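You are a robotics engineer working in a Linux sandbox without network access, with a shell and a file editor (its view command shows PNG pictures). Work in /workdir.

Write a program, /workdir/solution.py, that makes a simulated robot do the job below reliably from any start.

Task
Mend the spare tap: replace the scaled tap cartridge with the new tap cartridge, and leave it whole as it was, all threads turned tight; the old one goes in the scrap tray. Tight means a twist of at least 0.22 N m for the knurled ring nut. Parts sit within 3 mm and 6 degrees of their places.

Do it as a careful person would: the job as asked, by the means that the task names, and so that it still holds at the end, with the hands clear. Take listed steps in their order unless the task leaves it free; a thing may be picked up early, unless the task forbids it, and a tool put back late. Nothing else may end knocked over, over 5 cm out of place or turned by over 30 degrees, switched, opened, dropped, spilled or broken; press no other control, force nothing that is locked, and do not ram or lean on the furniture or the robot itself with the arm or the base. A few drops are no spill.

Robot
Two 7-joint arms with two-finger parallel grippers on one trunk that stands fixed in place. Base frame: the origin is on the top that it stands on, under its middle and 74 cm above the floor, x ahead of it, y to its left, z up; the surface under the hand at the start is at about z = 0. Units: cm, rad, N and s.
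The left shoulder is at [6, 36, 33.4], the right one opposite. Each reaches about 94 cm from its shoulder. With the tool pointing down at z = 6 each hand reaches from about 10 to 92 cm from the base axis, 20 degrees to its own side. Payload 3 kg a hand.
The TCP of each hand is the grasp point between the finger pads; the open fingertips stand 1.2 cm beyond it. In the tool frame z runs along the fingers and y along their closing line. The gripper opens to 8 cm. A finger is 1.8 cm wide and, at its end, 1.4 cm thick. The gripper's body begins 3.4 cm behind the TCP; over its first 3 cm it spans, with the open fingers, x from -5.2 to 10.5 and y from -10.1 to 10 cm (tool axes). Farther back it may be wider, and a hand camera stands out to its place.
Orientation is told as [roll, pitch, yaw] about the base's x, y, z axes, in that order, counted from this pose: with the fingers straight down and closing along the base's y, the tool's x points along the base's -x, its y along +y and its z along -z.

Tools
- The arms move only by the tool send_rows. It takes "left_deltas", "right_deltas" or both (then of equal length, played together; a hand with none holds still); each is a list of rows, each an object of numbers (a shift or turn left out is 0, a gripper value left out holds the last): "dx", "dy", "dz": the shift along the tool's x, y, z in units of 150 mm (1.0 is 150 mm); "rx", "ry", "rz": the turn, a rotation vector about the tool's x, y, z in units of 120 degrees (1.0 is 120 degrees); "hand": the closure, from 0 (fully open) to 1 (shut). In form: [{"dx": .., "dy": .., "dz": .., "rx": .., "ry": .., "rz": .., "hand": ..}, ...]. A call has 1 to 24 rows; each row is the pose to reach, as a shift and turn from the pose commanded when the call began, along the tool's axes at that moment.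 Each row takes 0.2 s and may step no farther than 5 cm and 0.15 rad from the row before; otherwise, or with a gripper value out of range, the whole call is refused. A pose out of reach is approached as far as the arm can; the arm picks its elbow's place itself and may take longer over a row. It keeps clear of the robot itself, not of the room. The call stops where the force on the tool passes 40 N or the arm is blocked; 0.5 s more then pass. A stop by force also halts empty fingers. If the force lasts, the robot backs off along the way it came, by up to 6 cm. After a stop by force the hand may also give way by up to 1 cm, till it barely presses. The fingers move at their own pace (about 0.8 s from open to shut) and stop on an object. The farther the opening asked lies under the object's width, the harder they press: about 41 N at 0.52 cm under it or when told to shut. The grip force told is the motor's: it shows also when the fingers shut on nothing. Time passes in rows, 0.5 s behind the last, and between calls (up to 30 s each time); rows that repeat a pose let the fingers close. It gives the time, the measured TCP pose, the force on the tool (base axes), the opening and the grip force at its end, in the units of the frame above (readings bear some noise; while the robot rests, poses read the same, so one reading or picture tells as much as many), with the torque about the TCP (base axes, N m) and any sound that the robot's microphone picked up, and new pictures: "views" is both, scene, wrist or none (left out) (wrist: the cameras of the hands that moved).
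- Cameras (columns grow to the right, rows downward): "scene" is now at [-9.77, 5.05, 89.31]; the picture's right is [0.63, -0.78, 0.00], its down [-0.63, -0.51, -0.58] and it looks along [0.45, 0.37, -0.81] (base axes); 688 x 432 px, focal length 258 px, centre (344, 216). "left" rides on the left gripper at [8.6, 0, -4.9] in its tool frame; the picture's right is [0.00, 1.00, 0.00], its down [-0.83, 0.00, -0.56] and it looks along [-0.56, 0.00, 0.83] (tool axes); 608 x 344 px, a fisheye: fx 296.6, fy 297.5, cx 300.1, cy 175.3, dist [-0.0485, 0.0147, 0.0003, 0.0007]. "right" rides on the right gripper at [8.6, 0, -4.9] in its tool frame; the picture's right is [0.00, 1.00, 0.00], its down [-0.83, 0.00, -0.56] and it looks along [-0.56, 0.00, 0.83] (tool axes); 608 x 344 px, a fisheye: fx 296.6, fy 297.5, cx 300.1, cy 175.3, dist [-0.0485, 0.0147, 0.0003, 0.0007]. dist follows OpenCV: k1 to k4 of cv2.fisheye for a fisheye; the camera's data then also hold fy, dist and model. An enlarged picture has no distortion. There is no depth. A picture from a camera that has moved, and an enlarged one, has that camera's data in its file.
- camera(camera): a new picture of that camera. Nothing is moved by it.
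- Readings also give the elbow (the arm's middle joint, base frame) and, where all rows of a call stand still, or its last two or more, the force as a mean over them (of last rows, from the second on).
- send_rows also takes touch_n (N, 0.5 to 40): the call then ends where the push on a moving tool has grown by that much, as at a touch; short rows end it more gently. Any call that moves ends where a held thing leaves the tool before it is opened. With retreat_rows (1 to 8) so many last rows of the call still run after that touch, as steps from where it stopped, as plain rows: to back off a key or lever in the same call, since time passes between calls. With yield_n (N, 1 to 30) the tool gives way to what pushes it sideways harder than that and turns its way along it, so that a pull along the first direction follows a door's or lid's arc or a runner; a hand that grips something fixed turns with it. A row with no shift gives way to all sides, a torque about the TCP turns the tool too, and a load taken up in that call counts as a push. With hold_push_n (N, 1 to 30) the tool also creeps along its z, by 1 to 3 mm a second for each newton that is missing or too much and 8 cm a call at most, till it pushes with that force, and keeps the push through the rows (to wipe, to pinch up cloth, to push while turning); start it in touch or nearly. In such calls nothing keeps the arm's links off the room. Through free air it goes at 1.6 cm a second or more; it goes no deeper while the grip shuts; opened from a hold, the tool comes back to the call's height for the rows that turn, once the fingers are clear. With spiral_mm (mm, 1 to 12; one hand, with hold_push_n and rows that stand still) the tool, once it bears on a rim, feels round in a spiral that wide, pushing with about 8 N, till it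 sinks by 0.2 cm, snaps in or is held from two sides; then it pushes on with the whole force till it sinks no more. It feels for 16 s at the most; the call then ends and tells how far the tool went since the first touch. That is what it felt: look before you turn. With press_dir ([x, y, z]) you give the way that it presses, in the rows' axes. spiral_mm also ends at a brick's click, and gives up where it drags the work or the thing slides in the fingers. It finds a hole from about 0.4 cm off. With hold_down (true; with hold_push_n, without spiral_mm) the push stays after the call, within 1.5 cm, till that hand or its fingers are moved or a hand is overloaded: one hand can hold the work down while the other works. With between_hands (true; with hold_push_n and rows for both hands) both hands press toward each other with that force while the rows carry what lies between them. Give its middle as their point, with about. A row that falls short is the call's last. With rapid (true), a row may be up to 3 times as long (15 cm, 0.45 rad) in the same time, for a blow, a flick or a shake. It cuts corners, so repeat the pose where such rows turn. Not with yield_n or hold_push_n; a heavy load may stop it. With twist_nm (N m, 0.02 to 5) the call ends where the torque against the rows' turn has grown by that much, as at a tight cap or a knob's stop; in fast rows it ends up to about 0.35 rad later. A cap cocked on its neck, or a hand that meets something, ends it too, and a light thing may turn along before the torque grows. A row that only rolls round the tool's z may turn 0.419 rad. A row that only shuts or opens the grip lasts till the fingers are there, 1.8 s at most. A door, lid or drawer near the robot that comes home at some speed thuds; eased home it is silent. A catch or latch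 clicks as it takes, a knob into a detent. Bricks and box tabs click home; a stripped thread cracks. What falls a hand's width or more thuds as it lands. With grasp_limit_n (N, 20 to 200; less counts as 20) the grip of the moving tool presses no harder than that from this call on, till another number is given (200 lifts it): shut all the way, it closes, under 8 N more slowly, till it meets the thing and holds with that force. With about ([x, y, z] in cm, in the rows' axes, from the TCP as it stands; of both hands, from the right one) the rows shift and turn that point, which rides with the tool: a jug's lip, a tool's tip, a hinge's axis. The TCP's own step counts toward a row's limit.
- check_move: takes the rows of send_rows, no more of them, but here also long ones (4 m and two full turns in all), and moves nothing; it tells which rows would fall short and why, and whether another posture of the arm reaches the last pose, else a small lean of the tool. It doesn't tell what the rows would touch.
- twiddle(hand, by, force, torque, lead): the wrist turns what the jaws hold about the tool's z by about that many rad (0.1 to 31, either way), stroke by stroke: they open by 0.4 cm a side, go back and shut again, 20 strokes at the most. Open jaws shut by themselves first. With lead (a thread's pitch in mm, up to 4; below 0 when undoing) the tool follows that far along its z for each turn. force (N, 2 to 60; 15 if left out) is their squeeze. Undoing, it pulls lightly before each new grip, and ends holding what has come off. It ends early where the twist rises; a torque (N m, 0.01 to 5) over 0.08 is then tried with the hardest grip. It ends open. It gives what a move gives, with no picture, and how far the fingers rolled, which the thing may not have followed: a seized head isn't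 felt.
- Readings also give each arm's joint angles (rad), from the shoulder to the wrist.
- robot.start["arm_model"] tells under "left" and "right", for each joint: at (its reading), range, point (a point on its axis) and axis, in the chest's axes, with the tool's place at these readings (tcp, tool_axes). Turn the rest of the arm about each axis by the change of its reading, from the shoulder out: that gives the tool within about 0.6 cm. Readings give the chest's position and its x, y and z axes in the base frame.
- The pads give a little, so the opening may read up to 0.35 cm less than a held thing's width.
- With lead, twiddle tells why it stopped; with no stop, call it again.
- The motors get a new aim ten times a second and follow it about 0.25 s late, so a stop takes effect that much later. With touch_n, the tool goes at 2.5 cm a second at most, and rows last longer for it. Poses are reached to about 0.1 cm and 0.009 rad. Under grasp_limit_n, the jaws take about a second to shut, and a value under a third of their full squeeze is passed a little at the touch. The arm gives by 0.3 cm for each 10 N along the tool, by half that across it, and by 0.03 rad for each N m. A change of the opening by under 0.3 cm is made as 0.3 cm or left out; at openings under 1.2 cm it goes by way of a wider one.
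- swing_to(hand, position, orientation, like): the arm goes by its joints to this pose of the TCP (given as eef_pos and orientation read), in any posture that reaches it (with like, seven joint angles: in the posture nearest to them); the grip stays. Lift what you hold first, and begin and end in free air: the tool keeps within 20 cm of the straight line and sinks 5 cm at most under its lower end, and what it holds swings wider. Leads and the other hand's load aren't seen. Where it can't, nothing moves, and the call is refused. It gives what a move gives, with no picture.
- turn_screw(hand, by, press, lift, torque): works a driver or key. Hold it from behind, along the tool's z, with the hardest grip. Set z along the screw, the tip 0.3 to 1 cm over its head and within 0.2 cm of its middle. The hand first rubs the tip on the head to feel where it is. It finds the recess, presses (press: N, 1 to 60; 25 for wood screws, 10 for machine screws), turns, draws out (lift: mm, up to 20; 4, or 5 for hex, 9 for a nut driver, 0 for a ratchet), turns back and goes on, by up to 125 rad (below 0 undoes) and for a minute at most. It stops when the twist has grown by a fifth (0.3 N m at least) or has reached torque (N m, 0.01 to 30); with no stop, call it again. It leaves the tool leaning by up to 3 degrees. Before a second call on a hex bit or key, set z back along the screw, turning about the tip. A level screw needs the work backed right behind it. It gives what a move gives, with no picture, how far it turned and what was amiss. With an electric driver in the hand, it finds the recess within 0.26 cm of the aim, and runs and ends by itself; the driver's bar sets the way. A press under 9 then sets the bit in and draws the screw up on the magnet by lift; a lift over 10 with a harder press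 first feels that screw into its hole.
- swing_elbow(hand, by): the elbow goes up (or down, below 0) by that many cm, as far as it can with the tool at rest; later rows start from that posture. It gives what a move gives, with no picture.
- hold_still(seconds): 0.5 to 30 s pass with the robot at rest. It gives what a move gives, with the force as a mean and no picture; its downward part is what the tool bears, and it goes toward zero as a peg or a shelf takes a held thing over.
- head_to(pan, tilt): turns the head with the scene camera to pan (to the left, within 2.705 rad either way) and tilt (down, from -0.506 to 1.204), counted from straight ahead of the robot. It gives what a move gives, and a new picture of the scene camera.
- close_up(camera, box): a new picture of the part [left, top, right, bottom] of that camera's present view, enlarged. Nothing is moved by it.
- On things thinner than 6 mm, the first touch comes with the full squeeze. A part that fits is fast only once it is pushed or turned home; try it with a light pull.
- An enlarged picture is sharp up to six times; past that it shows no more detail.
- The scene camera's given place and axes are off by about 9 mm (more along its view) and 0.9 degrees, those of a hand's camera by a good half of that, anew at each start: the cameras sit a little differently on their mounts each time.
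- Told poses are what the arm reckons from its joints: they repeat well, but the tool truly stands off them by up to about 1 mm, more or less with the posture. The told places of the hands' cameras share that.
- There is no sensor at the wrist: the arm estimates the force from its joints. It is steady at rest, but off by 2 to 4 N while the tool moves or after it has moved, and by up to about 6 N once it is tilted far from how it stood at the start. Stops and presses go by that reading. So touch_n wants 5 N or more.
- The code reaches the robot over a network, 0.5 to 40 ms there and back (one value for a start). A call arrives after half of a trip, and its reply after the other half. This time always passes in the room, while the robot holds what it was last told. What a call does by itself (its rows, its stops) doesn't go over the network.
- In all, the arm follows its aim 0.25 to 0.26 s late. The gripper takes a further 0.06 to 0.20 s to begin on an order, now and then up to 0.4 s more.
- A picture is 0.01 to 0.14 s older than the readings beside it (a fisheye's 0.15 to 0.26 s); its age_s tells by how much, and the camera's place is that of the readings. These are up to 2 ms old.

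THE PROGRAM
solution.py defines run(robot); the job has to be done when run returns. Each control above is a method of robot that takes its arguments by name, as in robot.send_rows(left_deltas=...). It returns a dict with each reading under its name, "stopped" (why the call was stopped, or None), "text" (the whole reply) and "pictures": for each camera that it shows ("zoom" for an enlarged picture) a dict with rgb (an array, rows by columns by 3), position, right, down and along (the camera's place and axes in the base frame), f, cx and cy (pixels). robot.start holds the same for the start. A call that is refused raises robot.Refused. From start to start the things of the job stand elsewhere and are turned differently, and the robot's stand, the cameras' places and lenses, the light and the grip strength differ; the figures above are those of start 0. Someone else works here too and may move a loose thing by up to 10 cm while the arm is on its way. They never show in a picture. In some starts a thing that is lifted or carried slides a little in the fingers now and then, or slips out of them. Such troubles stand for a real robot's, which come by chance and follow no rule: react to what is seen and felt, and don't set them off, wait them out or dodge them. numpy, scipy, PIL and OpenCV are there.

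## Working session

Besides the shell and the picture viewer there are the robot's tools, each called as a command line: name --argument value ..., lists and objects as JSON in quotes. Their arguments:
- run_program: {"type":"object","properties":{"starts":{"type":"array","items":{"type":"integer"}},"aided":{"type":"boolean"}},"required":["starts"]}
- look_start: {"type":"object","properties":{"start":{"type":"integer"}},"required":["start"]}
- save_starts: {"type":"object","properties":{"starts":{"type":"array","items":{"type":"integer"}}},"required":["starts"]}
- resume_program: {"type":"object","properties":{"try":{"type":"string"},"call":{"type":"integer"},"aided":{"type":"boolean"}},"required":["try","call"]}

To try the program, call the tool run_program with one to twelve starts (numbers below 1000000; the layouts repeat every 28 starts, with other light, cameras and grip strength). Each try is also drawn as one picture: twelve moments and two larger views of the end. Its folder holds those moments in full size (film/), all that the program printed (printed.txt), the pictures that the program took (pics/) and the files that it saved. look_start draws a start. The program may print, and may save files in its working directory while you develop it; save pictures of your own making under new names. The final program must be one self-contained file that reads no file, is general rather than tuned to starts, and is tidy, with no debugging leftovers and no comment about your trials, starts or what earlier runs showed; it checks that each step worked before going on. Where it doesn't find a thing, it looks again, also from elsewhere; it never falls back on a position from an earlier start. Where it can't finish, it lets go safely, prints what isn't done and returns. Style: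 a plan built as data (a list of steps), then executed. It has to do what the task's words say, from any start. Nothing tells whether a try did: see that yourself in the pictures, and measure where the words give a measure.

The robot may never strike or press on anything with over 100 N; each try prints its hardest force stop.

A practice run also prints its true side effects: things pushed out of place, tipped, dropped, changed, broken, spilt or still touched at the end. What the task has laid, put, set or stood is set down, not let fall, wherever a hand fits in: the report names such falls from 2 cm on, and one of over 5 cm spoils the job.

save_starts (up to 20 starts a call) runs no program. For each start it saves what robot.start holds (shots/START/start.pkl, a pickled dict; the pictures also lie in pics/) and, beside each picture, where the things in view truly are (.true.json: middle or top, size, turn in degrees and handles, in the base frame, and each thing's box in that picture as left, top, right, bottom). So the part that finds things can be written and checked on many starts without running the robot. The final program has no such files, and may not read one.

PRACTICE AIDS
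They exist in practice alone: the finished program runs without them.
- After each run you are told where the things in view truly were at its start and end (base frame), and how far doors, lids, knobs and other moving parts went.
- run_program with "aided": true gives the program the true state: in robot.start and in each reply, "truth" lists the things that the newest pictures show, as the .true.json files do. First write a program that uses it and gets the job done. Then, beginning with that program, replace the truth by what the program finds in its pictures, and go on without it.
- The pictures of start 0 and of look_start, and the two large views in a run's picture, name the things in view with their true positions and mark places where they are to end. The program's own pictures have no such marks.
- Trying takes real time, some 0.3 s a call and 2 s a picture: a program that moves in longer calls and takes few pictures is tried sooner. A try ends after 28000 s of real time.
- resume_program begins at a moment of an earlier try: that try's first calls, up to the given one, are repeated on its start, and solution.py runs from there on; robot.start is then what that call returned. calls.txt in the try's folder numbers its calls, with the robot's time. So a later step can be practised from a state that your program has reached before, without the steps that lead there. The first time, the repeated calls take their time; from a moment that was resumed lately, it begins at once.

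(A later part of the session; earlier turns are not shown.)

```bash
cd /workdir; cat src/e_parts.py src/f_find.py
```

```text
# ---------------------------------------------------------------- the parts

Grip = namedtuple('Grip', 'height width yaws along', defaults=[None, 0.0])      # without yaws: all round
Grasp = namedtuple('Grasp', 'frame grip use cost')      # frame: the hand's pose in the part's frame

# What a grasp is good for: to mount a part, to stand it upright, to lay it on its side, or only to shift it.
USES = MOUNT, STAND, LAY, SHIFT = range(4)


@dataclass(eq=False)
class Part:
    name: str
    shape: Shape
    seat: np.ndarray        # its pose in the tap's frame
    entry: float            # how far it rises from there till it is clear of the tap
    grips: list             # the first serves for mounting
    tint: object = None     # a measure of its colour

    def __post_init__(self):
        self.keyed = bool(self.shape.boxes)
        self.round = Shape(self.shape.profile)
        hoops = [(r * np.cos(a), r * np.sin(a), z) for r, z in self.shape.flanks[::4, :2] for a in span(PI, 0.4)]
        self.points = np.concatenate([self.shape.creases[0][::3], hoops])
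        self.height = self.points[:, 2].max()
        self.radius, length = self.shape.profile.max(0)
        self.middle = UP * length / 2
        self.rests = [pose()] + [pose((0, 0, self.radius), yaw) @ pitched(PI / 2) @ pose(-self.middle)
                                 for yaw in np.arange(16) * PI / 8]
        if length < 2 * self.radius:
            self.rests.append(pose((0, 0, length)) @ pitched(PI))

    def among(self, screens):
        return Group([(self.shape, np.eye(4))], screens)

    def grasps(self, up, use):
        """The grasps of one use from about one direction, in which only the finger pads meet the part."""
        return [grasp for grasp in self.all_grasps(tuple(np.round(up, 2)), use == MOUNT) if grasp.use == use]

    @lru_cache(maxsize=32)
    def all_grasps(self, up, square):
        grasps = []
        for rank, grip in enumerate(self.grips[:1] if square else self.grips):
            for yaw in grip.yaws or np.arctan2(up[1], up[0]) + FINE_ROUND:
                line = pose((grip.along, 0, grip.height), yaw)
                ahead, _, above = up @ line[:3, :3]
                for lean, shallow in [(0, 0)] if square else grid(np.arctan2(ahead, above) + span(0.9, 0.1), (0, 0.6)):
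                    frame = backed(line @ pitched(lean), shallow)
                    slant = np.arccos(np.clip(up @ frame[:3, 2], -1, 1))
                    if slant < SLANT and self.lies_between(frame, grip.width):
                        use, rest = self.put_down(frame, grip.width)
                        strain = 3 * slant + 2 * tilt_of(rest @ frame) + 3 * abs(np.sin(2 * tilt_of(rest)))
                        cost = rank + strain + 2 * (shallow + self.lowest(rest))
                        grasps.append(Grasp(frame, grip, MOUNT if square else use, cost))
        return grasps

    def lowest(self, frame):
        return carry(frame, self.points)[:, 2].min()

    def lies_between(self, held, width):
        """Whether it is well between the pads of a hand at the pose `held`, and meets nothing else of the hand."""
        x, y, z = carry(inv(held), self.points).T
        between = (np.abs(x) < 1.15) & (z > -1.35)
        return (z.max() < 3.1 and np.abs(y[between]).max(initial=0) < width / 2 + 0.35
                and np.abs(y[between & (z > -0.8)]).max(initial=0) > width / 2 - 0.15)

    def put_down(self, held, width):
        """The best that a hand at the pose `held` can do with the part, as (use, its pose when it is let go).

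        To lay it on its side, a hand that would meet the table first may let go a little over it.
        """
        axis, points = lean_of(held) / max(tilt_of(held), 1e-6), hand_points(width + 2)
        tipping = np.arctan2(self.radius, self.middle[2])
        tilts = ([(STAND, tilt) for tilt in np.arange(0, 0.6 * tipping, 0.1)]
                 + [(LAY, PI / 2 + tilt) for tilt in (0, -0.15, -0.3, 0.05, 0.1)])
        for use, tilt in tilts + [(SHIFT, tilt_of(held))]:
            rest = pose(lean=-tilt * axis)
            rest = raised(rest, -self.lowest(rest))
            lift = max(0.22 - carry(rest @ held, points)[:, 2].min(), 0)
            if use == SHIFT or tilt_of(rest @ held) < SLANT and lift <= (1.8 if use == LAY else 0):
                return use, raised(rest, lift)


def box(at, half, pitch=0.0):
    return pose(at) @ pitched(pitch), half


def finger_shape(gap):
    return Shape(boxes=[box((0, side * (gap / 2 + out), z), half) for side in (1, -1) for out, z, half in
                        ((0.7, -0.15, (0.9, 0.7, 1.05)), (1.8, 1.5, (1.05, 0.8, 0.6)), (2.6, 2.9, (1.05, 0.9, 0.8)))],
                 step=0.6)


def redness(tints):
    return tints[..., 0] - tints[..., 1] - np.abs(tints[..., 1] - tints[..., 2])


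def blueness(tints):
    return 1.5 * (tints[..., 2] - tints[..., 1])


def yellowness(tints):
    return tints[..., 1] - tints[..., 2]


ALL_ROUND, FINE_ROUND = np.arange(12) * PI / 6, np.arange(24) * PI / 12
SQUARE = [0, PI / 2, PI, -PI / 2]
SLANT = 0.92        # the most that a hand leans from the vertical
DOTS = np.array([(0, -0.5, 2.6), (0, 0.5, 2.6)])        # the red and the blue dot on the handle
HUB = [(2.1, 0)] + [(2.1 * np.cos(a) ** 0.8, 1.91 + 0.7 * np.sin(a) ** 0.9) for a in np.linspace(0, PI / 2, 24)]

HANDLE = Part('handle', Shape([(0, 0)] + HUB, [box((4.96, 0, 2.58), (3.4, 0.87, 0.18), -0.16)],
                              [(dot, 0.21) for dot in DOTS] * 3),
              pose((0, 0, 13.4)), 1.6,
              [Grip(1.5, 4.17, [0, 0.3, -0.3]), Grip(1.5, 4.17), Grip(0.8, 4.17), Grip(2.7, 1.74, [0, PI], along=5.5)])
DOME = Part('dome cover', Shape([(2.1, 0), (2.37, 0), (2.37, 1.73), (1.88, 2.21), (1.04, 2.21), (1.04, 1.65),
                                 (2.1, 1.65)]),
            pose((0, 0, 11.2)), 3.8, [Grip(1.5, 4.66), Grip(0.65, 4.66)])
NUT = Part('ring nut', Shape([(1.27, 0), (1.57, 0), (1.64, 0.83), (1.86, 0.83), (1.86, 2.19), (1.81, 2.33),
                              (1.27, 2.33)]),
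           pose((0, 0, 10.4)), 4.6, [Grip(1.85, 3.76), Grip(1.3, 3.76), Grip(0.8, 3.76)], yellowness)
NEW = Part('new cartridge', Shape([(0, 0), (1.75, 0), (1.75, 3.74), (1.2, 3.74), (1.2, 5.89), (1.1, 5.99), (0, 5.99)],
                                  [box((0, 0, 7.14), (0.45, 0.45, 1.14)), box((1.81, 0, 2.09), (0.25, 0.24, 1.66))]),
           pose((0, 0, 6.6), PI / 2), 4.6,
           [Grip(7.5, 0.85, SQUARE), Grip(5.5, 2.37), Grip(8.3, 0.85, SQUARE), Grip(2.3, 3.55), Grip(0.9, 3.55)],
           blueness)
OLD = replace(NEW, name='scaled cartridge', tint=None)

BODY = Shape([(1.8, 8.6), (2.35, 8.6), (2.35, 11.2), (1.8, 11.2)])
BASE = Shape([(0, 2), (2.35, 2), (2.35, 8.6), (0, 8.6)], [box((0, 0, 1), (5.5, 4.5, 1))], step=0.3)
SPOUT = Shape(boxes=[box((8.4, 0, 7.4), (6.3, 1.1, 1.1), -0.2)], step=0.6)
TAP_TOP = 15.0                      # of the cartridge's stem
THREAD, PITCH = 0.45, 0.15          # the ring nut's travel, and its share for each turn
TIGHT = 0.22                        # N m
BASE_HALF = (5.5, 4.5)
TRAY_HALF, TRAY_FLOOR = np.array([6.75, 5.0]), 0.4

RESTING = (0.5, 0.5, 0.03, 0, 0, 0.1)           # how a part that was put down may differ from a guess
FALLEN = (0.5, 0.5, 0.4, 0.15, 0.15, 0.15)      # one that fell
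HELD = (0.25, 0.25, 0.3, 0.02, 0.03, 0.04)      # and one in the fingers


# ---------------------------------------------------------------- finding things

SEEN = 0.19         # the least score of a fit that is believed


class Plan:
    """A square level patch, sampled in cells: what a picture shows there."""

    def __init__(self, centre, reach, cell):
        self.centre, self.ticks = np.array(centre, float), span(reach, cell)
        self.cell = self.ticks[1] - self.ticks[0]
        self.points = (grid(self.ticks, self.ticks, [0]) + centre).reshape(len(self.ticks), -1, 3)

    def of(self, view, image):
        return sample(image, view.project(self.points))

    def peaks(self, values, spacing, count):
        """The highest local maxima, as (value, point)."""
        top = np.argwhere((values >= cv2.dilate(values, disc(spacing / self.cell))) & (values > 0))
        top = sorted(map(tuple, top), key=lambda cell: -values[cell])[:count]
        return [(values[cell], self.points[cell]) for cell in top]


def find_dots(view, centre, reach):
    """Where the handle's red and blue dot lie on a level patch, or None."""
    plan = Plan(centre, reach, 0.03)
    red, green, blue = np.moveaxis(plan.of(view, view.shade), 2, 0)
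    ring = disc(15) - np.pad(disc(12), 3)
    spots = []
    for tint in (red - green, blue - red):
        tint = blur(tint, 1.0)
        spots.append([])
        for strength, point in plan.peaks(blur(tint, 2.0) - cv2.dilate(tint, ring) - 0.05, 0.4, 8):
            off = norm(plan.points - point, axis=2)
            edge = (np.median(tint[off < 0.13]) + np.median(tint[(off > 0.35) & (off < 0.45)])) / 2
            spots[-1].append((strength, plan.points[(off < 0.4) & (tint > edge)].mean(0)))
    pairs = [(a * b, one, other) for a, one in spots[0] for b, other in spots[1] if abs(norm(one - other) - 1) < 0.2]
    best = max(pairs, key=lambda pair: pair[0], default=(0,))
    return np.array(best[1:]) if best[0] > 0.02 else None


def pose_from_dots(red, blue):
    across = blue - red
    return pose((red + blue) / 2 - [0, 0, DOTS[0, 2]], np.arctan2(-across[0], across[1]))


def solve_mount(sightings, points):
    """The camera's offset from its told place, from level points seen in several views.

    sightings: (view, pixels of the points); points: a first guess, with the right heights.
    Gives the offset, the points and the misfit in cm.
    """
    def unpack(values):
        return nudge(values[:6]), np.c_[values[6:].reshape(-1, 2), points[:, 2]]

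    def misses(values):
        mount, places = unpack(values)
        errors = [values[:6] / [0.6, 0.6, 0.9, 0.009, 0.009, 0.009]]
        for view, pixels in sightings:
            view.frame = view.told @ mount
            errors.append((view.project(places) - pixels).ravel() / view.scale_at(places[0]) / 0.012)
        return np.concatenate(errors)

    best = least_squares(misses, np.r_[np.zeros(6), points[:, :2].ravel()]).x
    return (*unpack(best), 0.012 * np.sqrt(np.mean(misses(best)[6:] ** 2)))


def relief(views):
    """Points on whatever stands on the table, from the agreement of the first view with two close to it."""
    first = views[0]
    ahead = first.frame[:3, 2]
    plan, wide = (Plan(first.eye - ahead * first.eye[2] / ahead[2], reach, 0.25) for reach in (38, 48))
    layers = [np.dstack([wide.of(view, view.detail), wide.of(view, view.clear)]) for view in views]
    heights, scores = np.arange(-1.2, 24, 0.4), []
    for height in heights:
        cuts = []
        for view, layer in zip(views, layers):
            shrink, grow = 1 - height / first.eye[2], view.eye[2] / (view.eye[2] - height)
            origin = view.eye + (first.eye + (plan.points[0, 0] - first.eye) * shrink - view.eye) * grow
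            row, column, _ = (origin - wide.points[0, 0]) / wide.cell
            warp = np.array([[shrink * grow, 0, column], [0, shrink * grow, row]])
            cuts.append(cv2.warpAffine(layer, warp, plan.points.shape[:2], flags=cv2.WARP_INVERSE_MAP + 1))
        power = [blur(cut[..., 0] ** 2, 3) + 1e-4 for cut in cuts]
        scores.append(np.min([blur(cuts[i][..., 0] * cuts[i - 1][..., 0], 3) / np.sqrt(power[i] * power[i - 1])
                              * cuts[i][..., 1] for i in range(len(cuts))], 0))
    scores = np.array(scores)
    height, best = heights[scores.argmax(0)].astype(np.float32), scores.max(0)
    rival = np.where(np.abs(heights[:, None, None] - height) > 2.1, scores, 0).max(0)
    sure = (best > 0.75) & (best > rival + 0.06) & (height > 1.3) & (np.abs(cuts[0][..., 0]) > 0.025)
    sure &= np.abs(cv2.medianBlur(height, 5) - height) < 0.7
    points = first.eye + (plan.points[sure] - first.eye) * (1 - height[sure, None] / first.eye[2])
    close, around = (cKDTree(points).query_ball_point(points, radius, return_length=True) for radius in (1, 3))
    return points[(close > 8) & (around > 4 * points[:, 2])]


def scan(views, shape, turn, plan, width):
    """For each cell of a plan, how well the views show a shape that is turned so and shifted there."""
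    places = plan.points.reshape(-1, 3)
    scores = np.zeros(len(places))
    for view in views:
        tiles = np.round((places - plan.centre) @ [1, 1j, 0] / (0.3 * norm(view.eye - plan.centre)))
        for tile in np.unique(tiles):
            here = places[tiles == tile]
            frame = pose(here.mean(0)) @ turn
            points, tangents = shape.outline(view, frame, 70)
            if len(points):
                field = view.edges(max(round(width * view.scale_at(place_of(frame))), 1))
                pixels = view.project(carry(turn, points) + here[:, None])
                agree = response(field, pixels, trace(view, frame, points, tangents)[1])
                scores[tiles == tile] += agree.sum(1) / (len(points) + 10)
    return (scores / len(views)).reshape(plan.points.shape[:2])


def find_tray(views, centre, reach):
    """The pose of the red tray, or None."""
    plan = Plan(centre * [1, 1, 0] + [0, 0, 1.4], reach + 9, 0.25)
    votes = [plan.of(view, (np.clip((redness(view.shade) - 0.2) * 5, 0, 1) - 0.4) * view.clear) for view in views]
    votes = np.sum(votes, 0) / np.maximum(np.sum([plan.of(view, view.clear) for view in views], 0), 1)
    window, best = Plan((0, 0, 0), 10, 0.25).points, (0.2, None)
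    for yaw in np.arange(0, PI, 0.05):
        beside = Block(pose(yaw=yaw), TRAY_HALF, 0, 0).beside(window)
        kernel = np.float32(beside < 0) - np.float32((beside >= 0) & (beside < 1.2))
        for score, point in plan.peaks(cv2.filter2D(votes, -1, kernel / np.sum(beside < 0)), 5, 1):
            best = max(best, (score, pose(point * [1, 1, 0], yaw)), key=lambda pair: pair[0])
    return best[1]


def find_turn(views, part, frame):
    """The yaw of a standing part at which its key or lever shows best."""
    marks = Group([(Shape(boxes=[(at, half) for at, _, half in part.shape.boxes]), np.eye(4))], [(part.round, frame)])

    def evidence(turned):
        total = 0
        for view in views:
            field = view.edges(max(round(0.1 * view.scale_at(place_of(frame))), 1))
            total += np.sum(response(field, *trace(view, turned, *marks.outline(view, turned))) - 0.12)
        return total

    return max((frame @ pose(yaw=yaw) for yaw in np.arange(0, 2 * PI, 0.09)), key=evidence)


def colour_match(views, part, points):
    """From 0.1 to 1: how well the colour round the points is that of the part."""
    if part.tint is None:
        return np.ones(points.shape[:-1])
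    found = []
    for view in views:
        scale = view.scale_at(points.reshape(-1, 3).mean(0))
        most = cv2.dilate(blur(part.tint(view.tints), max(0.1 * scale, 1)), np.ones((int(3 * scale),) * 2, np.uint8))
        found.append(sample(most, view.project(points)))
    return np.clip((np.sort(found, 0)[len(found) // 2:].mean(0) - 0.25) / 0.45, 0.1, 1)


def fit_part(views, part, guess, freedom, screens):
    """A part's pose from a rough guess, whose turn about the part's axis may be wrong, as (score, pose)."""
    def fit(shape, start):
        return refine(views, Group([(shape, np.eye(4))], screens), start, freedom, pose(carry(start, part.middle)))

    views = [view for view in views if view.shows(view.project(carry(guess, part.points))).mean() > 0.7]
    if not views:
        return 0.0, guess
    fits = [fit(part.shape, guess)]
    if part.keyed:
        frame, score = fit(part.round, guess)
        if score > 0.12:
            fits.append(fit(part.shape, find_turn(views, part, frame)))
    frame, score = max(fits, key=lambda each: each[1])
    return score * colour_match(views, part, carry(frame, [part.middle]))[0] ** 0.5, frame


def guess_part(views, room, part, centre, reach, rests):
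    """Rough poses at which a part may rest near a point, the likeliest first."""
    cell = np.clip(reach / 15, 0.15, 0.3)
    plan = Plan(centre * [1, 1, 0], reach, cell)
    plan.points[..., 2] = room.ground(plan.points)
    middles = plan.points + 1.5 * UP
    known = [thing for thing in room.obstacles(part, tray=False) if part is not NEW or thing not in room.clutter]
    vacant = np.min([thing.distance(middles) for thing in known], 0) > 0.9
    weight = colour_match(views, part, middles) * vacant
    guesses = [(score, pose(place) @ rest) for rest in rests for score, place
               in plan.peaks(scan(views, part.round, rest, plan, 0.6 * cell) * weight, min(reach / 5, 2), 4)]
    return [frame for _, frame in sorted(guesses, key=lambda guess: -guess[0])]


def best_fit(fits):
    """The pose with the best score, or None if that is too poor to be believed."""
    return max([(SEEN, None), *fits], key=lambda fit: fit[0])[1]
```

```bash
cd /workdir; cat src/b_hand.py; sed -n 1,300p src/g_job.py
```

```text
# ---------------------------------------------------------------- the hands

Posture = namedtuple('Posture', 'stretch bend elbow')       # stretch: 1 if straight; bend: of the wrist, downward


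class Link:
    """The robot with its newest readings."""

    def __init__(self, robot):
        self.robot = robot
        self.reading = robot.start
        self.heard = ''

    def call(self, name, **arguments):
        try:
            reply = getattr(self.robot, name)(**arguments)
        except self.robot.Refused as refusal:
            raise Setback(f'{name} was refused: {refusal}') from None
        if 'left_eef_pos' in reply:
            self.reading = reply
        self.heard += ' '.join(re.findall(r'heard: .*', reply['text']))
        return reply


class Hand:
    """One arm, moved in base-frame poses. `aim` follows the pose that it was last told."""

    FLIP = np.array([-1.0, 1.0, -1.0])      # between the hand's frame and the tool's axes
    CAMERA = np.array([[0, 0.8268, 0.5625, -8.6], [1, 0, 0, 0], [0, 0.5625, -0.8268, 4.9], [0, 0, 0, 1]])
    UPPER_ARM, FOREARM = 32.7, 39.3
    ELBOW_LIMIT = -42.0                     # the y past which an elbow may meet the wall at the right

    def __init__(self, link, side):
        self.link, self.side = link, side
        start = link.robot.start
        model = start['arm_model'][side]
        self.shoulder = np.add(model['point'][0], start['chest position'])[:2]
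        self.shoulder_height = model['point'][1][2] + start['chest position'][2]
        self.wrist_range = np.array(model['range'][6])
        self.stroke = self.wrist_range + [0.45, -0.45]
        self.sense = 1 if side == 'left' else -1        # wrist angle gained for each rad of yaw
        self.lens = start['pictures'][side]
        self.mount = np.eye(4)                          # the camera's offset from its told place
        self.calibrated = False
        first = View(self.lens)
        self.cast = np.median(first.shade[first.clear > 0], 0)
        self.rested = None                              # the reading after the last pause
        self.part, self.width = None, 0.0               # what it holds, and how wide that is
        self.load = self.gripped = None                 # the part's pose in the hand: now, and when it was taken
        self.hitches = 0                                # setbacks since it was taken
        self.offset = np.zeros(3)                       # from the told TCP to the pictures' frame
        miss, along = first.eye - place_of(self.pose @ self.CAMERA), first.frame[:3, 2]
        self.camera = self.CAMERA @ pose(UP * miss[2] / along[2])       # it may sit farther along its view
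        self.offset = first.eye - place_of(self.pose @ self.camera)
        self.aim = self.pose

    def read(self, name):
        return np.array(self.link.reading[f'{self.side}_{name}'], float)

    @property
    def pose(self):
        frame = pose(self.read('eef_pos') + self.offset)
        frame[:3, :3] = Rotation.from_euler('xyz', self.read('orientation')).as_matrix()
        return frame

    @property
    def gap(self):
        return float(self.read('finger_gap'))

    @property
    def wrist(self):
        return self.read('joint angles')[6]

    def bearing(self, frame):
        """Direction from the shoulder to the wrist when the hand has this pose."""
        x, y = carry(frame, [0, 0, 20.7])[:2] - self.shoulder
        return np.arctan2(y, x)

    def wrist_at(self, goal):
        """The wrist angle to expect at a pose, taken the way round that suits the joint's range."""
        turn = yaw_of(goal) - self.bearing(goal) - yaw_of(self.aim) + self.bearing(self.aim)
        middle = self.wrist_range.mean()
        return middle + wrap(self.wrist + self.sense * turn - middle)

    def wrist_room(self, goal):
        angle = self.wrist_at(goal)
        return min(angle - self.wrist_range[0], self.wrist_range[1] - angle)

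    def turn_to(self, goal):
        return abs(self.wrist_at(goal) - self.wrist)

    def route(self, goals, step=4.0, turn_step=0.125, start=None):
        """Poses along straight lines through the goals."""
        poses, start = [], self.aim if start is None else start
        for goal in goals:
            turn = (self.sense * (self.wrist_at(goal) - self.wrist_at(start))
                    + self.bearing(goal) - self.bearing(start))
            shift, lean = place_of(goal) - place_of(start), lean_of(goal) - lean_of(start)
            count = max(1, int(np.ceil(max(norm(shift) / step, np.hypot(turn, norm(lean)) / turn_step))))
            poses += [pose(place_of(start) + part * shift, yaw_of(start) + part * turn, lean_of(start) + part * lean)
                      for part in np.arange(1, count + 1) / count]
            start = goal
        return poses

    def raise_elbow(self):
        """Bring an elbow that has drifted aside, toward the walls, back over the arm."""
        x, y = self.read('elbow')[:2] - self.shoulder
        bearing = self.bearing(self.aim)
        if abs(y * np.cos(bearing) - x * np.sin(bearing)) > 8 and tilt_of(self.aim) < 0.6:
            self.link.call('swing_elbow', hand=self.side, by=15)

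    def swing(self, goal, posture):
        """Go to a pose by the joints, ending near a posture."""
        angles = Rotation.from_matrix(goal[:3, :3]).as_euler('xyz')
        self.link.call('swing_to', hand=self.side, position=(place_of(goal) - self.offset).tolist(),
                       orientation=angles.tolist(), like=list(posture))
        self.aim = self.pose

    def rows(self, poses):
        rows, turn = [], np.zeros(3)
        for frame in poses:
            change = inv(self.aim) @ frame
            least = Rotation.from_matrix(change[:3, :3]).as_rotvec()
            whole = 2 * PI * least / max(norm(least), 1e-9)
            turn = min((least, least - whole, least + whole), key=lambda other: norm(other - turn))
            values = np.r_[place_of(change) * self.FLIP / 15, turn * self.FLIP / np.radians(120)]
            rows.append(dict(zip(('dx', 'dy', 'dz', 'rx', 'ry', 'rz'), map(float, values))))
        return rows

    def arm_at(self, goal):
        """The arm's posture at a pose, with the elbow straight over it."""
        wrist = carry(goal, [0, 0, 20.7]) - [*self.shoulder, self.shoulder_height]
        level = wrist - goal[:3, 2] * (wrist @ goal[:3, 2])
        wrist -= 8.8 * level / norm(level)
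        length, out = norm(wrist), wrist[:2] / norm(wrist[:2])
        slope = np.arcsin(wrist[2] / length)
        upper_slope = slope + corner(length, self.UPPER_ARM, self.FOREARM)
        forearm_slope = slope - corner(length, self.FOREARM, self.UPPER_ARM) - 0.2
        return Posture(length / (self.FOREARM + self.UPPER_ARM),
                       forearm_slope - np.arctan2(-goal[2, 2], -goal[:2, 2] @ out),
                       self.shoulder + out * self.UPPER_ARM * np.cos(upper_slope))

    def suits(self, *goals):
        """A quick guess whether poses suit the arm's length, the wrist's range and the room for the elbow."""
        for goal in goals:
            stretch, bend, elbow = self.arm_at(goal)
            if self.wrist_room(goal) < 0.3 or not 0.29 < stretch < 0.985 or bend < 0.15 or elbow[1] < self.ELBOW_LIMIT:
                return False
        return True

    @property
    def folded(self):
        """Whether shoulder or wrist has turned over, after which the arm reaches less and swings wider."""
        upper_twist, _, lower_twist, bend = self.read('joint angles')[2:6]
        return abs(upper_twist) > 1.55 or abs(lower_twist) > 2.0 or bend < 0

    def reaches(self, *goals):
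        rows = self.rows(self.route(goals, 60.0, 0.8))
        reply = self.link.call('check_move', **{self.side + '_deltas': rows})
        return 'every row is in reach' in reply['text']

    def play(self, poses, closure=None, **options):
        """Run through the poses. The reply gains 'short': whether the hand ended off its way."""
        for first in range(0, len(poses), 24):
            batch = poses[first:first + 24]
            rows = self.rows(batch)
            if closure is not None:
                rows = [dict(row, hand=float(closure)) for row in rows]
            reply = self.link.call('send_rows', **{self.side + '_deltas': rows}, **options)
            short = bool(reply['stopped']) or 'out of reach' in reply['text']
            self.aim = self.pose if short or 'hold_push_n' in options else batch[-1]
            if short:
                break
        if self.part and not self.grips():
            raise Setback(f'the {self.part.name} left the fingers')
        return dict(reply, short=short)

    def move(self, *goals, step=4.0, **options):
        """A move that is meant to touch nothing."""
        reply = self.play(self.route(goals, step), **options)
        if reply['short']:
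            raise Setback(f"the {self.side} hand was held up: {reply['stopped'] or 'out of reach'}")

    def rise_to(self, height):
        self.play(self.route([raised(self.aim, max(height - place_of(self.aim)[2], 0))]))

    def settle(self, goal):
        """Make up for what a free hand is still off its goal."""
        self.aim = self.pose
        if norm(place_of(goal) - place_of(self.aim)) > 0.05:
            self.move(goal, step=1.0)

    def feel(self, goal, force, step):
        """Go toward a pose until something is touched; tells whether it was."""
        return bool(self.play(self.route([goal], step), touch_n=force)['stopped'])

    def press(self, force, **options):
        return self.play([self.aim] * 4, hold_push_n=force, **options)

    def roll(self, angle, rise=0.0, step=0.4, **options):
        """Turn about the hand's own axis, anticlockwise from above."""
        count = max(1, int(np.ceil(abs(angle) / step)))
        parts = np.arange(1, count + 1) / count
        return self.play([self.aim @ pose((0, 0, rise * part), angle * part) for part in parts], **options)

    def open(self, gap=8.0):
        self.part = None
        if abs(self.gap - gap) > 0.25:
            self.play([self.aim], closure=np.clip(1 - gap / 8, 0, 1))
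        if norm(place_of(self.pose) - place_of(self.aim)) > 0.15:
            self.aim = self.pose

    def shut(self, force=200):
        self.play([self.aim], closure=1, grasp_limit_n=force)

    def holds(self, part, load):
        self.part, self.load, self.gripped, self.hitches = part, load, load, 0

    def grips(self):
        return abs(self.gap - self.width) < 0.45

    def points(self, wider=0.0):
        """Points on the hand and on what it holds."""
        load = [carry(self.load, self.part.points)] if self.part else []
        return np.concatenate([hand_points(self.gap + wider)] + load)

    def picture(self, name, **arguments):
        """A view taken at rest."""
        if self.link.reading is not self.rested:
            self.rested = self.link.call('hold_still', seconds=0.5)
        picture = next(iter(self.link.call(name, camera=self.side, **arguments)['pictures'].values()))
        screens = [(finger_shape(self.gap), self.pose)]
        if self.part:
            screens.append((self.part.shape, self.pose @ self.load))
        return View(picture, self.mount, screens, self.cast)

    def view(self):
        return self.picture('camera')

    def zoom(self, point, radius):
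        """An enlarged view of a ball round a point."""
        eye = View(self.lens)
        eye.frame = self.pose @ self.camera @ self.mount
        height, width = self.lens['rgb'].shape[:2]
        half = int(np.clip(eye.f * radius / norm(point - place_of(eye.frame)), 50, height // 2 - 1))
        u, v = np.clip(eye.project(point), half, [width - half, height - half]).astype(int).tolist()
        return self.picture('close_up', box=[u - half, v - half, u + half, v + half])




# ---------------------------------------------------------------- what is known of the table

class Room:
    def __init__(self, hands):
        self.tap = self.tray = self.plan = self.bare = None
        self.mounted = [OLD, NUT, DOME, HANDLE]
        self.loose = {}                                 # the poses of the parts that are about on the table
        self.last = {}                                  # where each part was for certain: a search begins there
        self.misses = []                                # (part, pose) where a part was not found after all
        self.snags = []                                 # hand poses at which the present part was not got
        self.clutter = []                               # what else stands about
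        self.robot = [Block(pose((*centre, 0)), (0, 0), radius - thinner, top)      # the arms' feet and the head's post
                      for centre, radius in [(hand.shoulder, 9.0) for hand in hands] + [((-5, 0), 6.5)]
                      for thinner, top in ((0, 7.0), (2.3, 30.0))]

    def places(self):
        return {**{part: self.tap @ part.seat for part in self.mounted}, **self.loose}

    def solids(self, without=None):
        """The (shape, pose) of all that may hide a part."""
        return ([(shape, self.tap) for shape in (BODY, BASE, SPOUT)]
                + [(part.shape, frame) for part, frame in self.places().items() if part is not without])

    def stack(self):
        """The top of the tap, as it stands now."""
        return Group([(BODY, np.eye(4))] + [(part.shape, part.seat) for part in self.mounted], [(SPOUT, self.tap)])

    def obstacles(self, without=None, tray=True):
        tap = [Block(self.tap, BASE_HALF, 0, 2.1), Block(self.tap, (1.1, 6.8), 0, 0.9),
               Block(self.tap, (0, 0), 2.4, 11.2), Heap(carry(self.tap, SPOUT.creases[0]), 0.25)]
        parts = [Heap(carry(frame, part.points), 0.25) for part, frame in self.places().items() if part is not without]
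        if tray and self.tray is not None:
            parts += [Block(self.tray @ pose((*side * axis * TRAY_HALF, 0)), (1 - axis) * TRAY_HALF, 0.3, 2.3)
                      for axis in np.eye(2) for side in (1, -1)]
        return tap + self.robot + self.clutter + parts

    def in_tray(self, points, margin=0.0):
        return self.tray is not None and Block(self.tray, TRAY_HALF, 0, 0).beside(points) < -margin

    def miss(self, part):
        self.misses.append((part, self.loose.pop(part)))

    def missed(self, part, frame):
        return sum(other is part and apart(place, frame) < 1.5 for other, place in self.misses)

    @contextmanager
    def trying(self, goal):
        """Remember a hand's pose as a snag if it is not reached, or gives no grip."""
        try:
            yield
        except Setback:
            self.snags.append(goal)
            raise

    def snagged(self, goal):
        return sum(apart(goal, snag) < 2.5 and np.trace(goal[:3, :3].T @ snag[:3, :3]) > 2.75 for snag in self.snags)

    def renew_tray(self, views):
        floor = carry(self.tray, grid(*[span(half + 1, 1) for half in TRAY_HALF], [TRAY_FLOOR]))
        shown = np.max([sample(view.clear, view.project(floor)) for view in views], 0).mean()
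        tray = find_tray(views, place_of(self.tray), 12) if shown > 0.9 else None
        if tray is not None:
            self.tray = tray

    def scrapped(self, part):
        return part in self.loose and self.in_tray(carry(self.loose[part], part.middle), 1.5)

    def ground(self, points):
        """The height of what a part would rest on."""
        return np.where(Block(self.tap, BASE_HALF, 0, 0).beside(points) < 0, 2.0, TRAY_FLOOR * self.in_tray(points))

    def chart(self, triples, doubtful=None):
        """Note where the table is bare, and what else stands about; a doubtful part counts as clutter."""
        self.plan = plan = Plan(place_of(self.tap), 36, 0.5)
        self.clutter = []
        busy = [plan.of(view, blur(np.abs(view.detail), 1.5)) + 1 - plan.of(view, view.clear)
                for triple in triples for view in triple]
        bare = (np.min(busy, 0) < 0.018) & np.logical_not(self.in_tray(plan.points))
        self.bare = cv2.distanceTransform(np.uint8(bare), cv2.DIST_L2, 5) * plan.cell
        points = np.concatenate([relief(triple) for triple in triples])
        points = points[np.min([thing.beside(points) for thing in self.obstacles(doubtful)], 0) > 2.0]
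        footed = sample(self.bare, (points - plan.points[0, 0])[:, 1::-1] / plan.cell) < 2.5
        footed &= points[:, 2] < 13
        if footed.any():        # what floats over the bare table, far from all else, is a false match
            for _ in range(3):
                footed = cKDTree(points[footed]).query(points)[0] < 4
            self.clutter = [Heap(points[footed], 0.5)]

    def way(self, hand, *goals):
        """The lowest way through goals that keeps the hand and its load clear of everything."""
        obstacles, points, way = self.obstacles(), hand.points(), []
        for start, goal in zip((hand.aim, *goals), goals):
            low, high = sorted((place_of(start)[2], place_of(goal)[2]))
            for level in np.arange(low, max(high, 44) + 1.5, 1.5):
                up, over = (raised(end, max(level - place_of(end)[2], 0)) for end in (start, goal))
                poses = [up] + hand.route([over], 2.0, 0.2, start=up)
                if all(clearance(obstacles, carry(frame, points)) > 1.8 for frame in poses):
                    break
            way += [frame for frame, end in ((up, start), (over, goal)) if level > place_of(end)[2]] + [goal]
        return way


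# ---------------------------------------------------------------- getting about

class Mover:
    REST = {'left': pose((30, 66, 50)), 'right': pose((50, -10, 42), 0.4)}
    OPEN = {'left': (38, 42, 26), 'right': (36, 6, 26)}         # where a hand can turn without meeting the other arm
    UPRIGHT = (0, 0, 0, 2.0, 0, 1.3, 0)                         # the usual posture of an arm
    TUCKED = (0.42, -0.97, -0.78, 2.12, -0.63, 1.78, -0.3)      # the left arm, with its shoulder out of the way

    def __init__(self, robot):
        self.link = Link(robot)
        self.hands = self.right, self.left = Hand(self.link, 'right'), Hand(self.link, 'left')
        self.room = Room(self.hands)
        self.setbacks = 0                               # in the present step
        self.dice = np.random.default_rng(0)

    def other(self, hand):
        return self.left if hand is self.right else self.right

    def ranked(self, options):
        """Options (cost, ...) with the cheapest first; after a setback the order is shaken, to try something else."""
        return sorted(options, key=lambda option: option[0] + self.dice.normal(0, 0.25 * min(self.setbacks, 5)))

    def find_way(self, hand, goal, *further):
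        """A way to a goal that the arm can follow, and go on from through further poses; or None."""
        if hand.suits(goal, *further):
            for goals in ([goal], [pose(self.OPEN[hand.side], yaw_of(goal)), goal]):
                way = self.room.way(hand, *goals)
                if hand.reaches(*way, *further):
                    return way
        return None

    def travel(self, hand, goal):
        hand.raise_elbow()
        way = None if hand.folded else self.find_way(hand, goal)
        if way is None:
            hand.rise_to(36)
            hand.play(hand.route([pose((*self.OPEN[hand.side][:2], 36), yaw_of(hand.aim))]))
            hand.swing(self.REST[hand.side], self.UPRIGHT)
            way = self.find_way(hand, goal)
        if way is None:
            raise Setback(f'the {hand.side} hand finds no way')
        hand.move(*way)

    def withdraw(self, hand):
        rest = self.REST[hand.side]
        if apart(hand.aim, rest) > 1:
            self.travel(hand, rest)
            if hand is self.left:
                hand.swing(rest, self.TUCKED)

    def vantages(self, hand, point, distance):
        """Move the hand's camera to one place after another from which it sees a point, past what the hand holds."""
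        taken, sightline = [], np.array([0.55, 0, 0.85]) if hand.part else UP
        while True:
            obstacles, options = self.room.obstacles(), []
            for yaw, pitch in grid(ALL_ROUND, (0.0, 0.3)):
                goal = pose(point, yaw) @ pitched(pitch)
                goal = goal @ pose(-carry(hand.camera, distance * sightline))
                fresh = all(abs(wrap(yaw - other)) > 1.2 for other in taken)
                if fresh and hand.suits(goal) and clearance(obstacles, carry(goal, hand.points())) > 2:
                    sight = np.linspace(point, place_of(goal @ hand.camera), 16)[3:]
                    hidden = max(1.5 - clearance(obstacles, sight), 0)
                    cramped = 15 * max(0.42 - hand.arm_at(goal).stretch, 0)
                    options.append((0.3 * hand.turn_to(goal) + abs(pitch - 0.2) + hidden + cramped, goal))
            goal = next((goal for _, goal in self.ranked(options)[:10] if self.find_way(hand, goal)), None)
            if goal is None:
                return
            self.travel(hand, goal)
            taken.append(yaw_of(goal))
            yield goal


# ---------------------------------------------------------------- looking

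class Looker(Mover):
    def survey(self):
        """Find the tap, the tray, the new cartridge and all that is in the way."""
        room, hand = self.room, self.right
        for each in self.hands:
            each.open()
            each.rise_to(43)
        self.left.swing(self.REST['left'], self.TUCKED)
        triples = [self.overview(24, 7, 0, 0.3)]
        for station in ((24, 27, 0, 0.3), (33, 20, 0.5, 0.5), (20, 18, 0, 0.1)):
            triples.append(self.overview(*station))
            if self.find_tap(triples[-2][:2] + triples[-1]):
                break
        else:
            raise Setback('the tap was not found')
        self.calibrate_on_dots()
        triples.append(self.overview(32, 44, 4.1, 0.55))
        views = [view for triple in triples for view in triple]
        for view in views:
            view.frame = view.told @ hand.mount
        room.tray = find_tray(views, place_of(room.tap), 35)
        guesses = guess_part(views[::2], room, NEW, place_of(room.tap), 36, NEW.rests[:1])
        score, room.loose[NEW] = max((fit_part(views[::2], NEW, guess, RESTING, room.solids(NEW)) for guess in guesses),
                                     key=lambda fit: fit[0], default=(0, room.tap))
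        doubtful = score < 1.3 * SEEN
        room.last[NEW] = place_of(room.tap if doubtful else room.loose[NEW])
        room.chart(triples, NEW if doubtful else None)
        if room.tray is None:
            self.search_tray(hand, place_of(room.tap), 35)
        if doubtful:
            self.inspect(NEW)
            room.chart(triples)

    def overview(self, x, y, yaw, pitch):
        """Three views from high up, a few cm apart."""
        hand, views = self.right, []
        for dx, dy in ((0, -6.5), (5, -3), (0, 0)):
            eye = pose((x + dx, y + dy, 46), yaw) @ pitched(pitch)
            hand.raise_elbow()
            hand.move(eye @ pose(-place_of(hand.camera)))
            views.append(hand.view())
        return views[::-1]

    def find_tap(self, views):
        plan = Plan((36, 22, 0), 28, 0.5)
        column = Shape([(0, 2), (2.35, 2), (2.35, 13), (1.9, 13.4)] + [(radius, 13.4 + z) for radius, z in HUB])
        for _, foot in plan.peaks(scan(views, column, np.eye(4), plan, 0.3), 3, 5):
            top = foot + carry(HANDLE.seat, DOTS.mean(0))
            dots = find_dots(self.right.zoom(top, 6), top, 3)
            if dots is not None:
                self.room.tap = pose_from_dots(*dots) @ inv(HANDLE.seat)
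                return True
        return False

    def calibrate_on_dots(self):
        """Learn how the right camera sits, from the handle's dots seen from several sides."""
        room, hand = self.room, self.right
        dots = carry(room.tap @ HANDLE.seat, DOTS)
        top, views, sightings = dots.mean(0), [], []
        for aside, height, yaw in ((0, 12, 0), (-3, 5, 0), (0, 6, PI / 2), (-3, 5, PI), (0, 12, PI),
                                   (0, 8, 2.4), (-3, 12, PI / 2), (0, 8, 0.8), (0, 8, -0.5)):
            hand.move(pose(top + [0, aside, height], yaw))
            views.append(hand.zoom(top, 0.7 * height))
            seen = find_dots(views[-1], top, 3)
            if seen is not None:
                sightings.append((views[-1], views[-1].project(seen)))
            if len(sightings) == 5:
                break
        hand.mount, dots, misfit = solve_mount(sightings, dots)
        if len(sightings) < 4 or misfit > 0.05:
            raise Setback("the handle's dots were not seen well from all sides")
        hand.calibrated = True
        for view in views:
            view.frame = view.told @ hand.mount
        room.tap = pose_from_dots(*dots) @ inv(HANDLE.seat)
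        whole = Group([(BASE, np.eye(4)), (BODY, np.eye(4)), (DOME.shape, DOME.seat)],
                      [(SPOUT, room.tap), (HANDLE.shape, room.tap @ HANDLE.seat)])
        room.tap = refine(views, whole, room.tap, (0.3, 0.3, 0, 0, 0, 0.05))[0]
        hand.move(pose(top + 13 * UP, yaw_of(hand.aim)))

    def calibrate_on_tap(self, hand):
        """Learn how a camera sits, from its view of the tap, whose place is known."""
        room = self.room
        whole = Group(room.stack().members + [(BASE, np.eye(4))], [(SPOUT, room.tap)])
        for _ in self.vantages(hand, carry(room.tap, 9 * UP), 23):
            view = hand.zoom(carry(room.tap, 9 * UP), 9)
            plan = Plan(place_of(room.tap), 2, 0.2)
            foot = plan.points.reshape(-1, 3)[scan([view], whole, pose(yaw=yaw_of(room.tap)), plan, 0.2).argmax()]
            seen, score = refine([view], whole, pose(foot, yaw_of(room.tap)), (0.6, 0.6, 0.9, 0.009, 0.009, 0.009),
                                 view.frame, reach=0.45)
            if score > SEEN:
                hand.mount, hand.calibrated = inv(view.told) @ room.tap @ inv(seen) @ view.frame, True
                return
        raise Setback(f'the {hand.side} camera did not find the tap')

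    def engage(self, hand):
        """Give the table to one hand."""
        self.withdraw(self.other(hand))
        if not hand.calibrated:
            self.calibrate_on_tap(hand)

    def sight_tap(self, hand):
        """Renew the tap's axis from where the hand is."""
        room = self.room
        view = hand.zoom(carry(room.tap, 13 * UP), 3.8)
        frame, score = refine([view], room.stack(), room.tap, (0.15, 0.15, 0, 0, 0, 0), reach=0.15)
        if score > SEEN and apart(frame, room.tap) < 0.3:
            room.tap = frame

    def sight_part(self, hand, part):
        """The pose of a loose part, seen from where the hand is; None if it is no longer near its place."""
        room, known = self.room, self.room.loose[part]
        middle = carry(known, part.middle)
        views, solids = [hand.zoom(middle, 6.5 if part.keyed else 4.5)], room.solids(part)
        rest = pose(-middle * [1, 1, 0] - room.ground(middle) * UP) @ known
        guesses = [known] + guess_part(views, room, part, middle, 2.5, [rest])
        return best_fit(fit_part(views, part, guess, RESTING, solids) for guess in guesses)

    def locate(self, hand, part):
        """Renew a loose part's pose, by a search if need be."""
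        room, frame = self.room, self.sight_part(hand, part)
        if frame is None:
```

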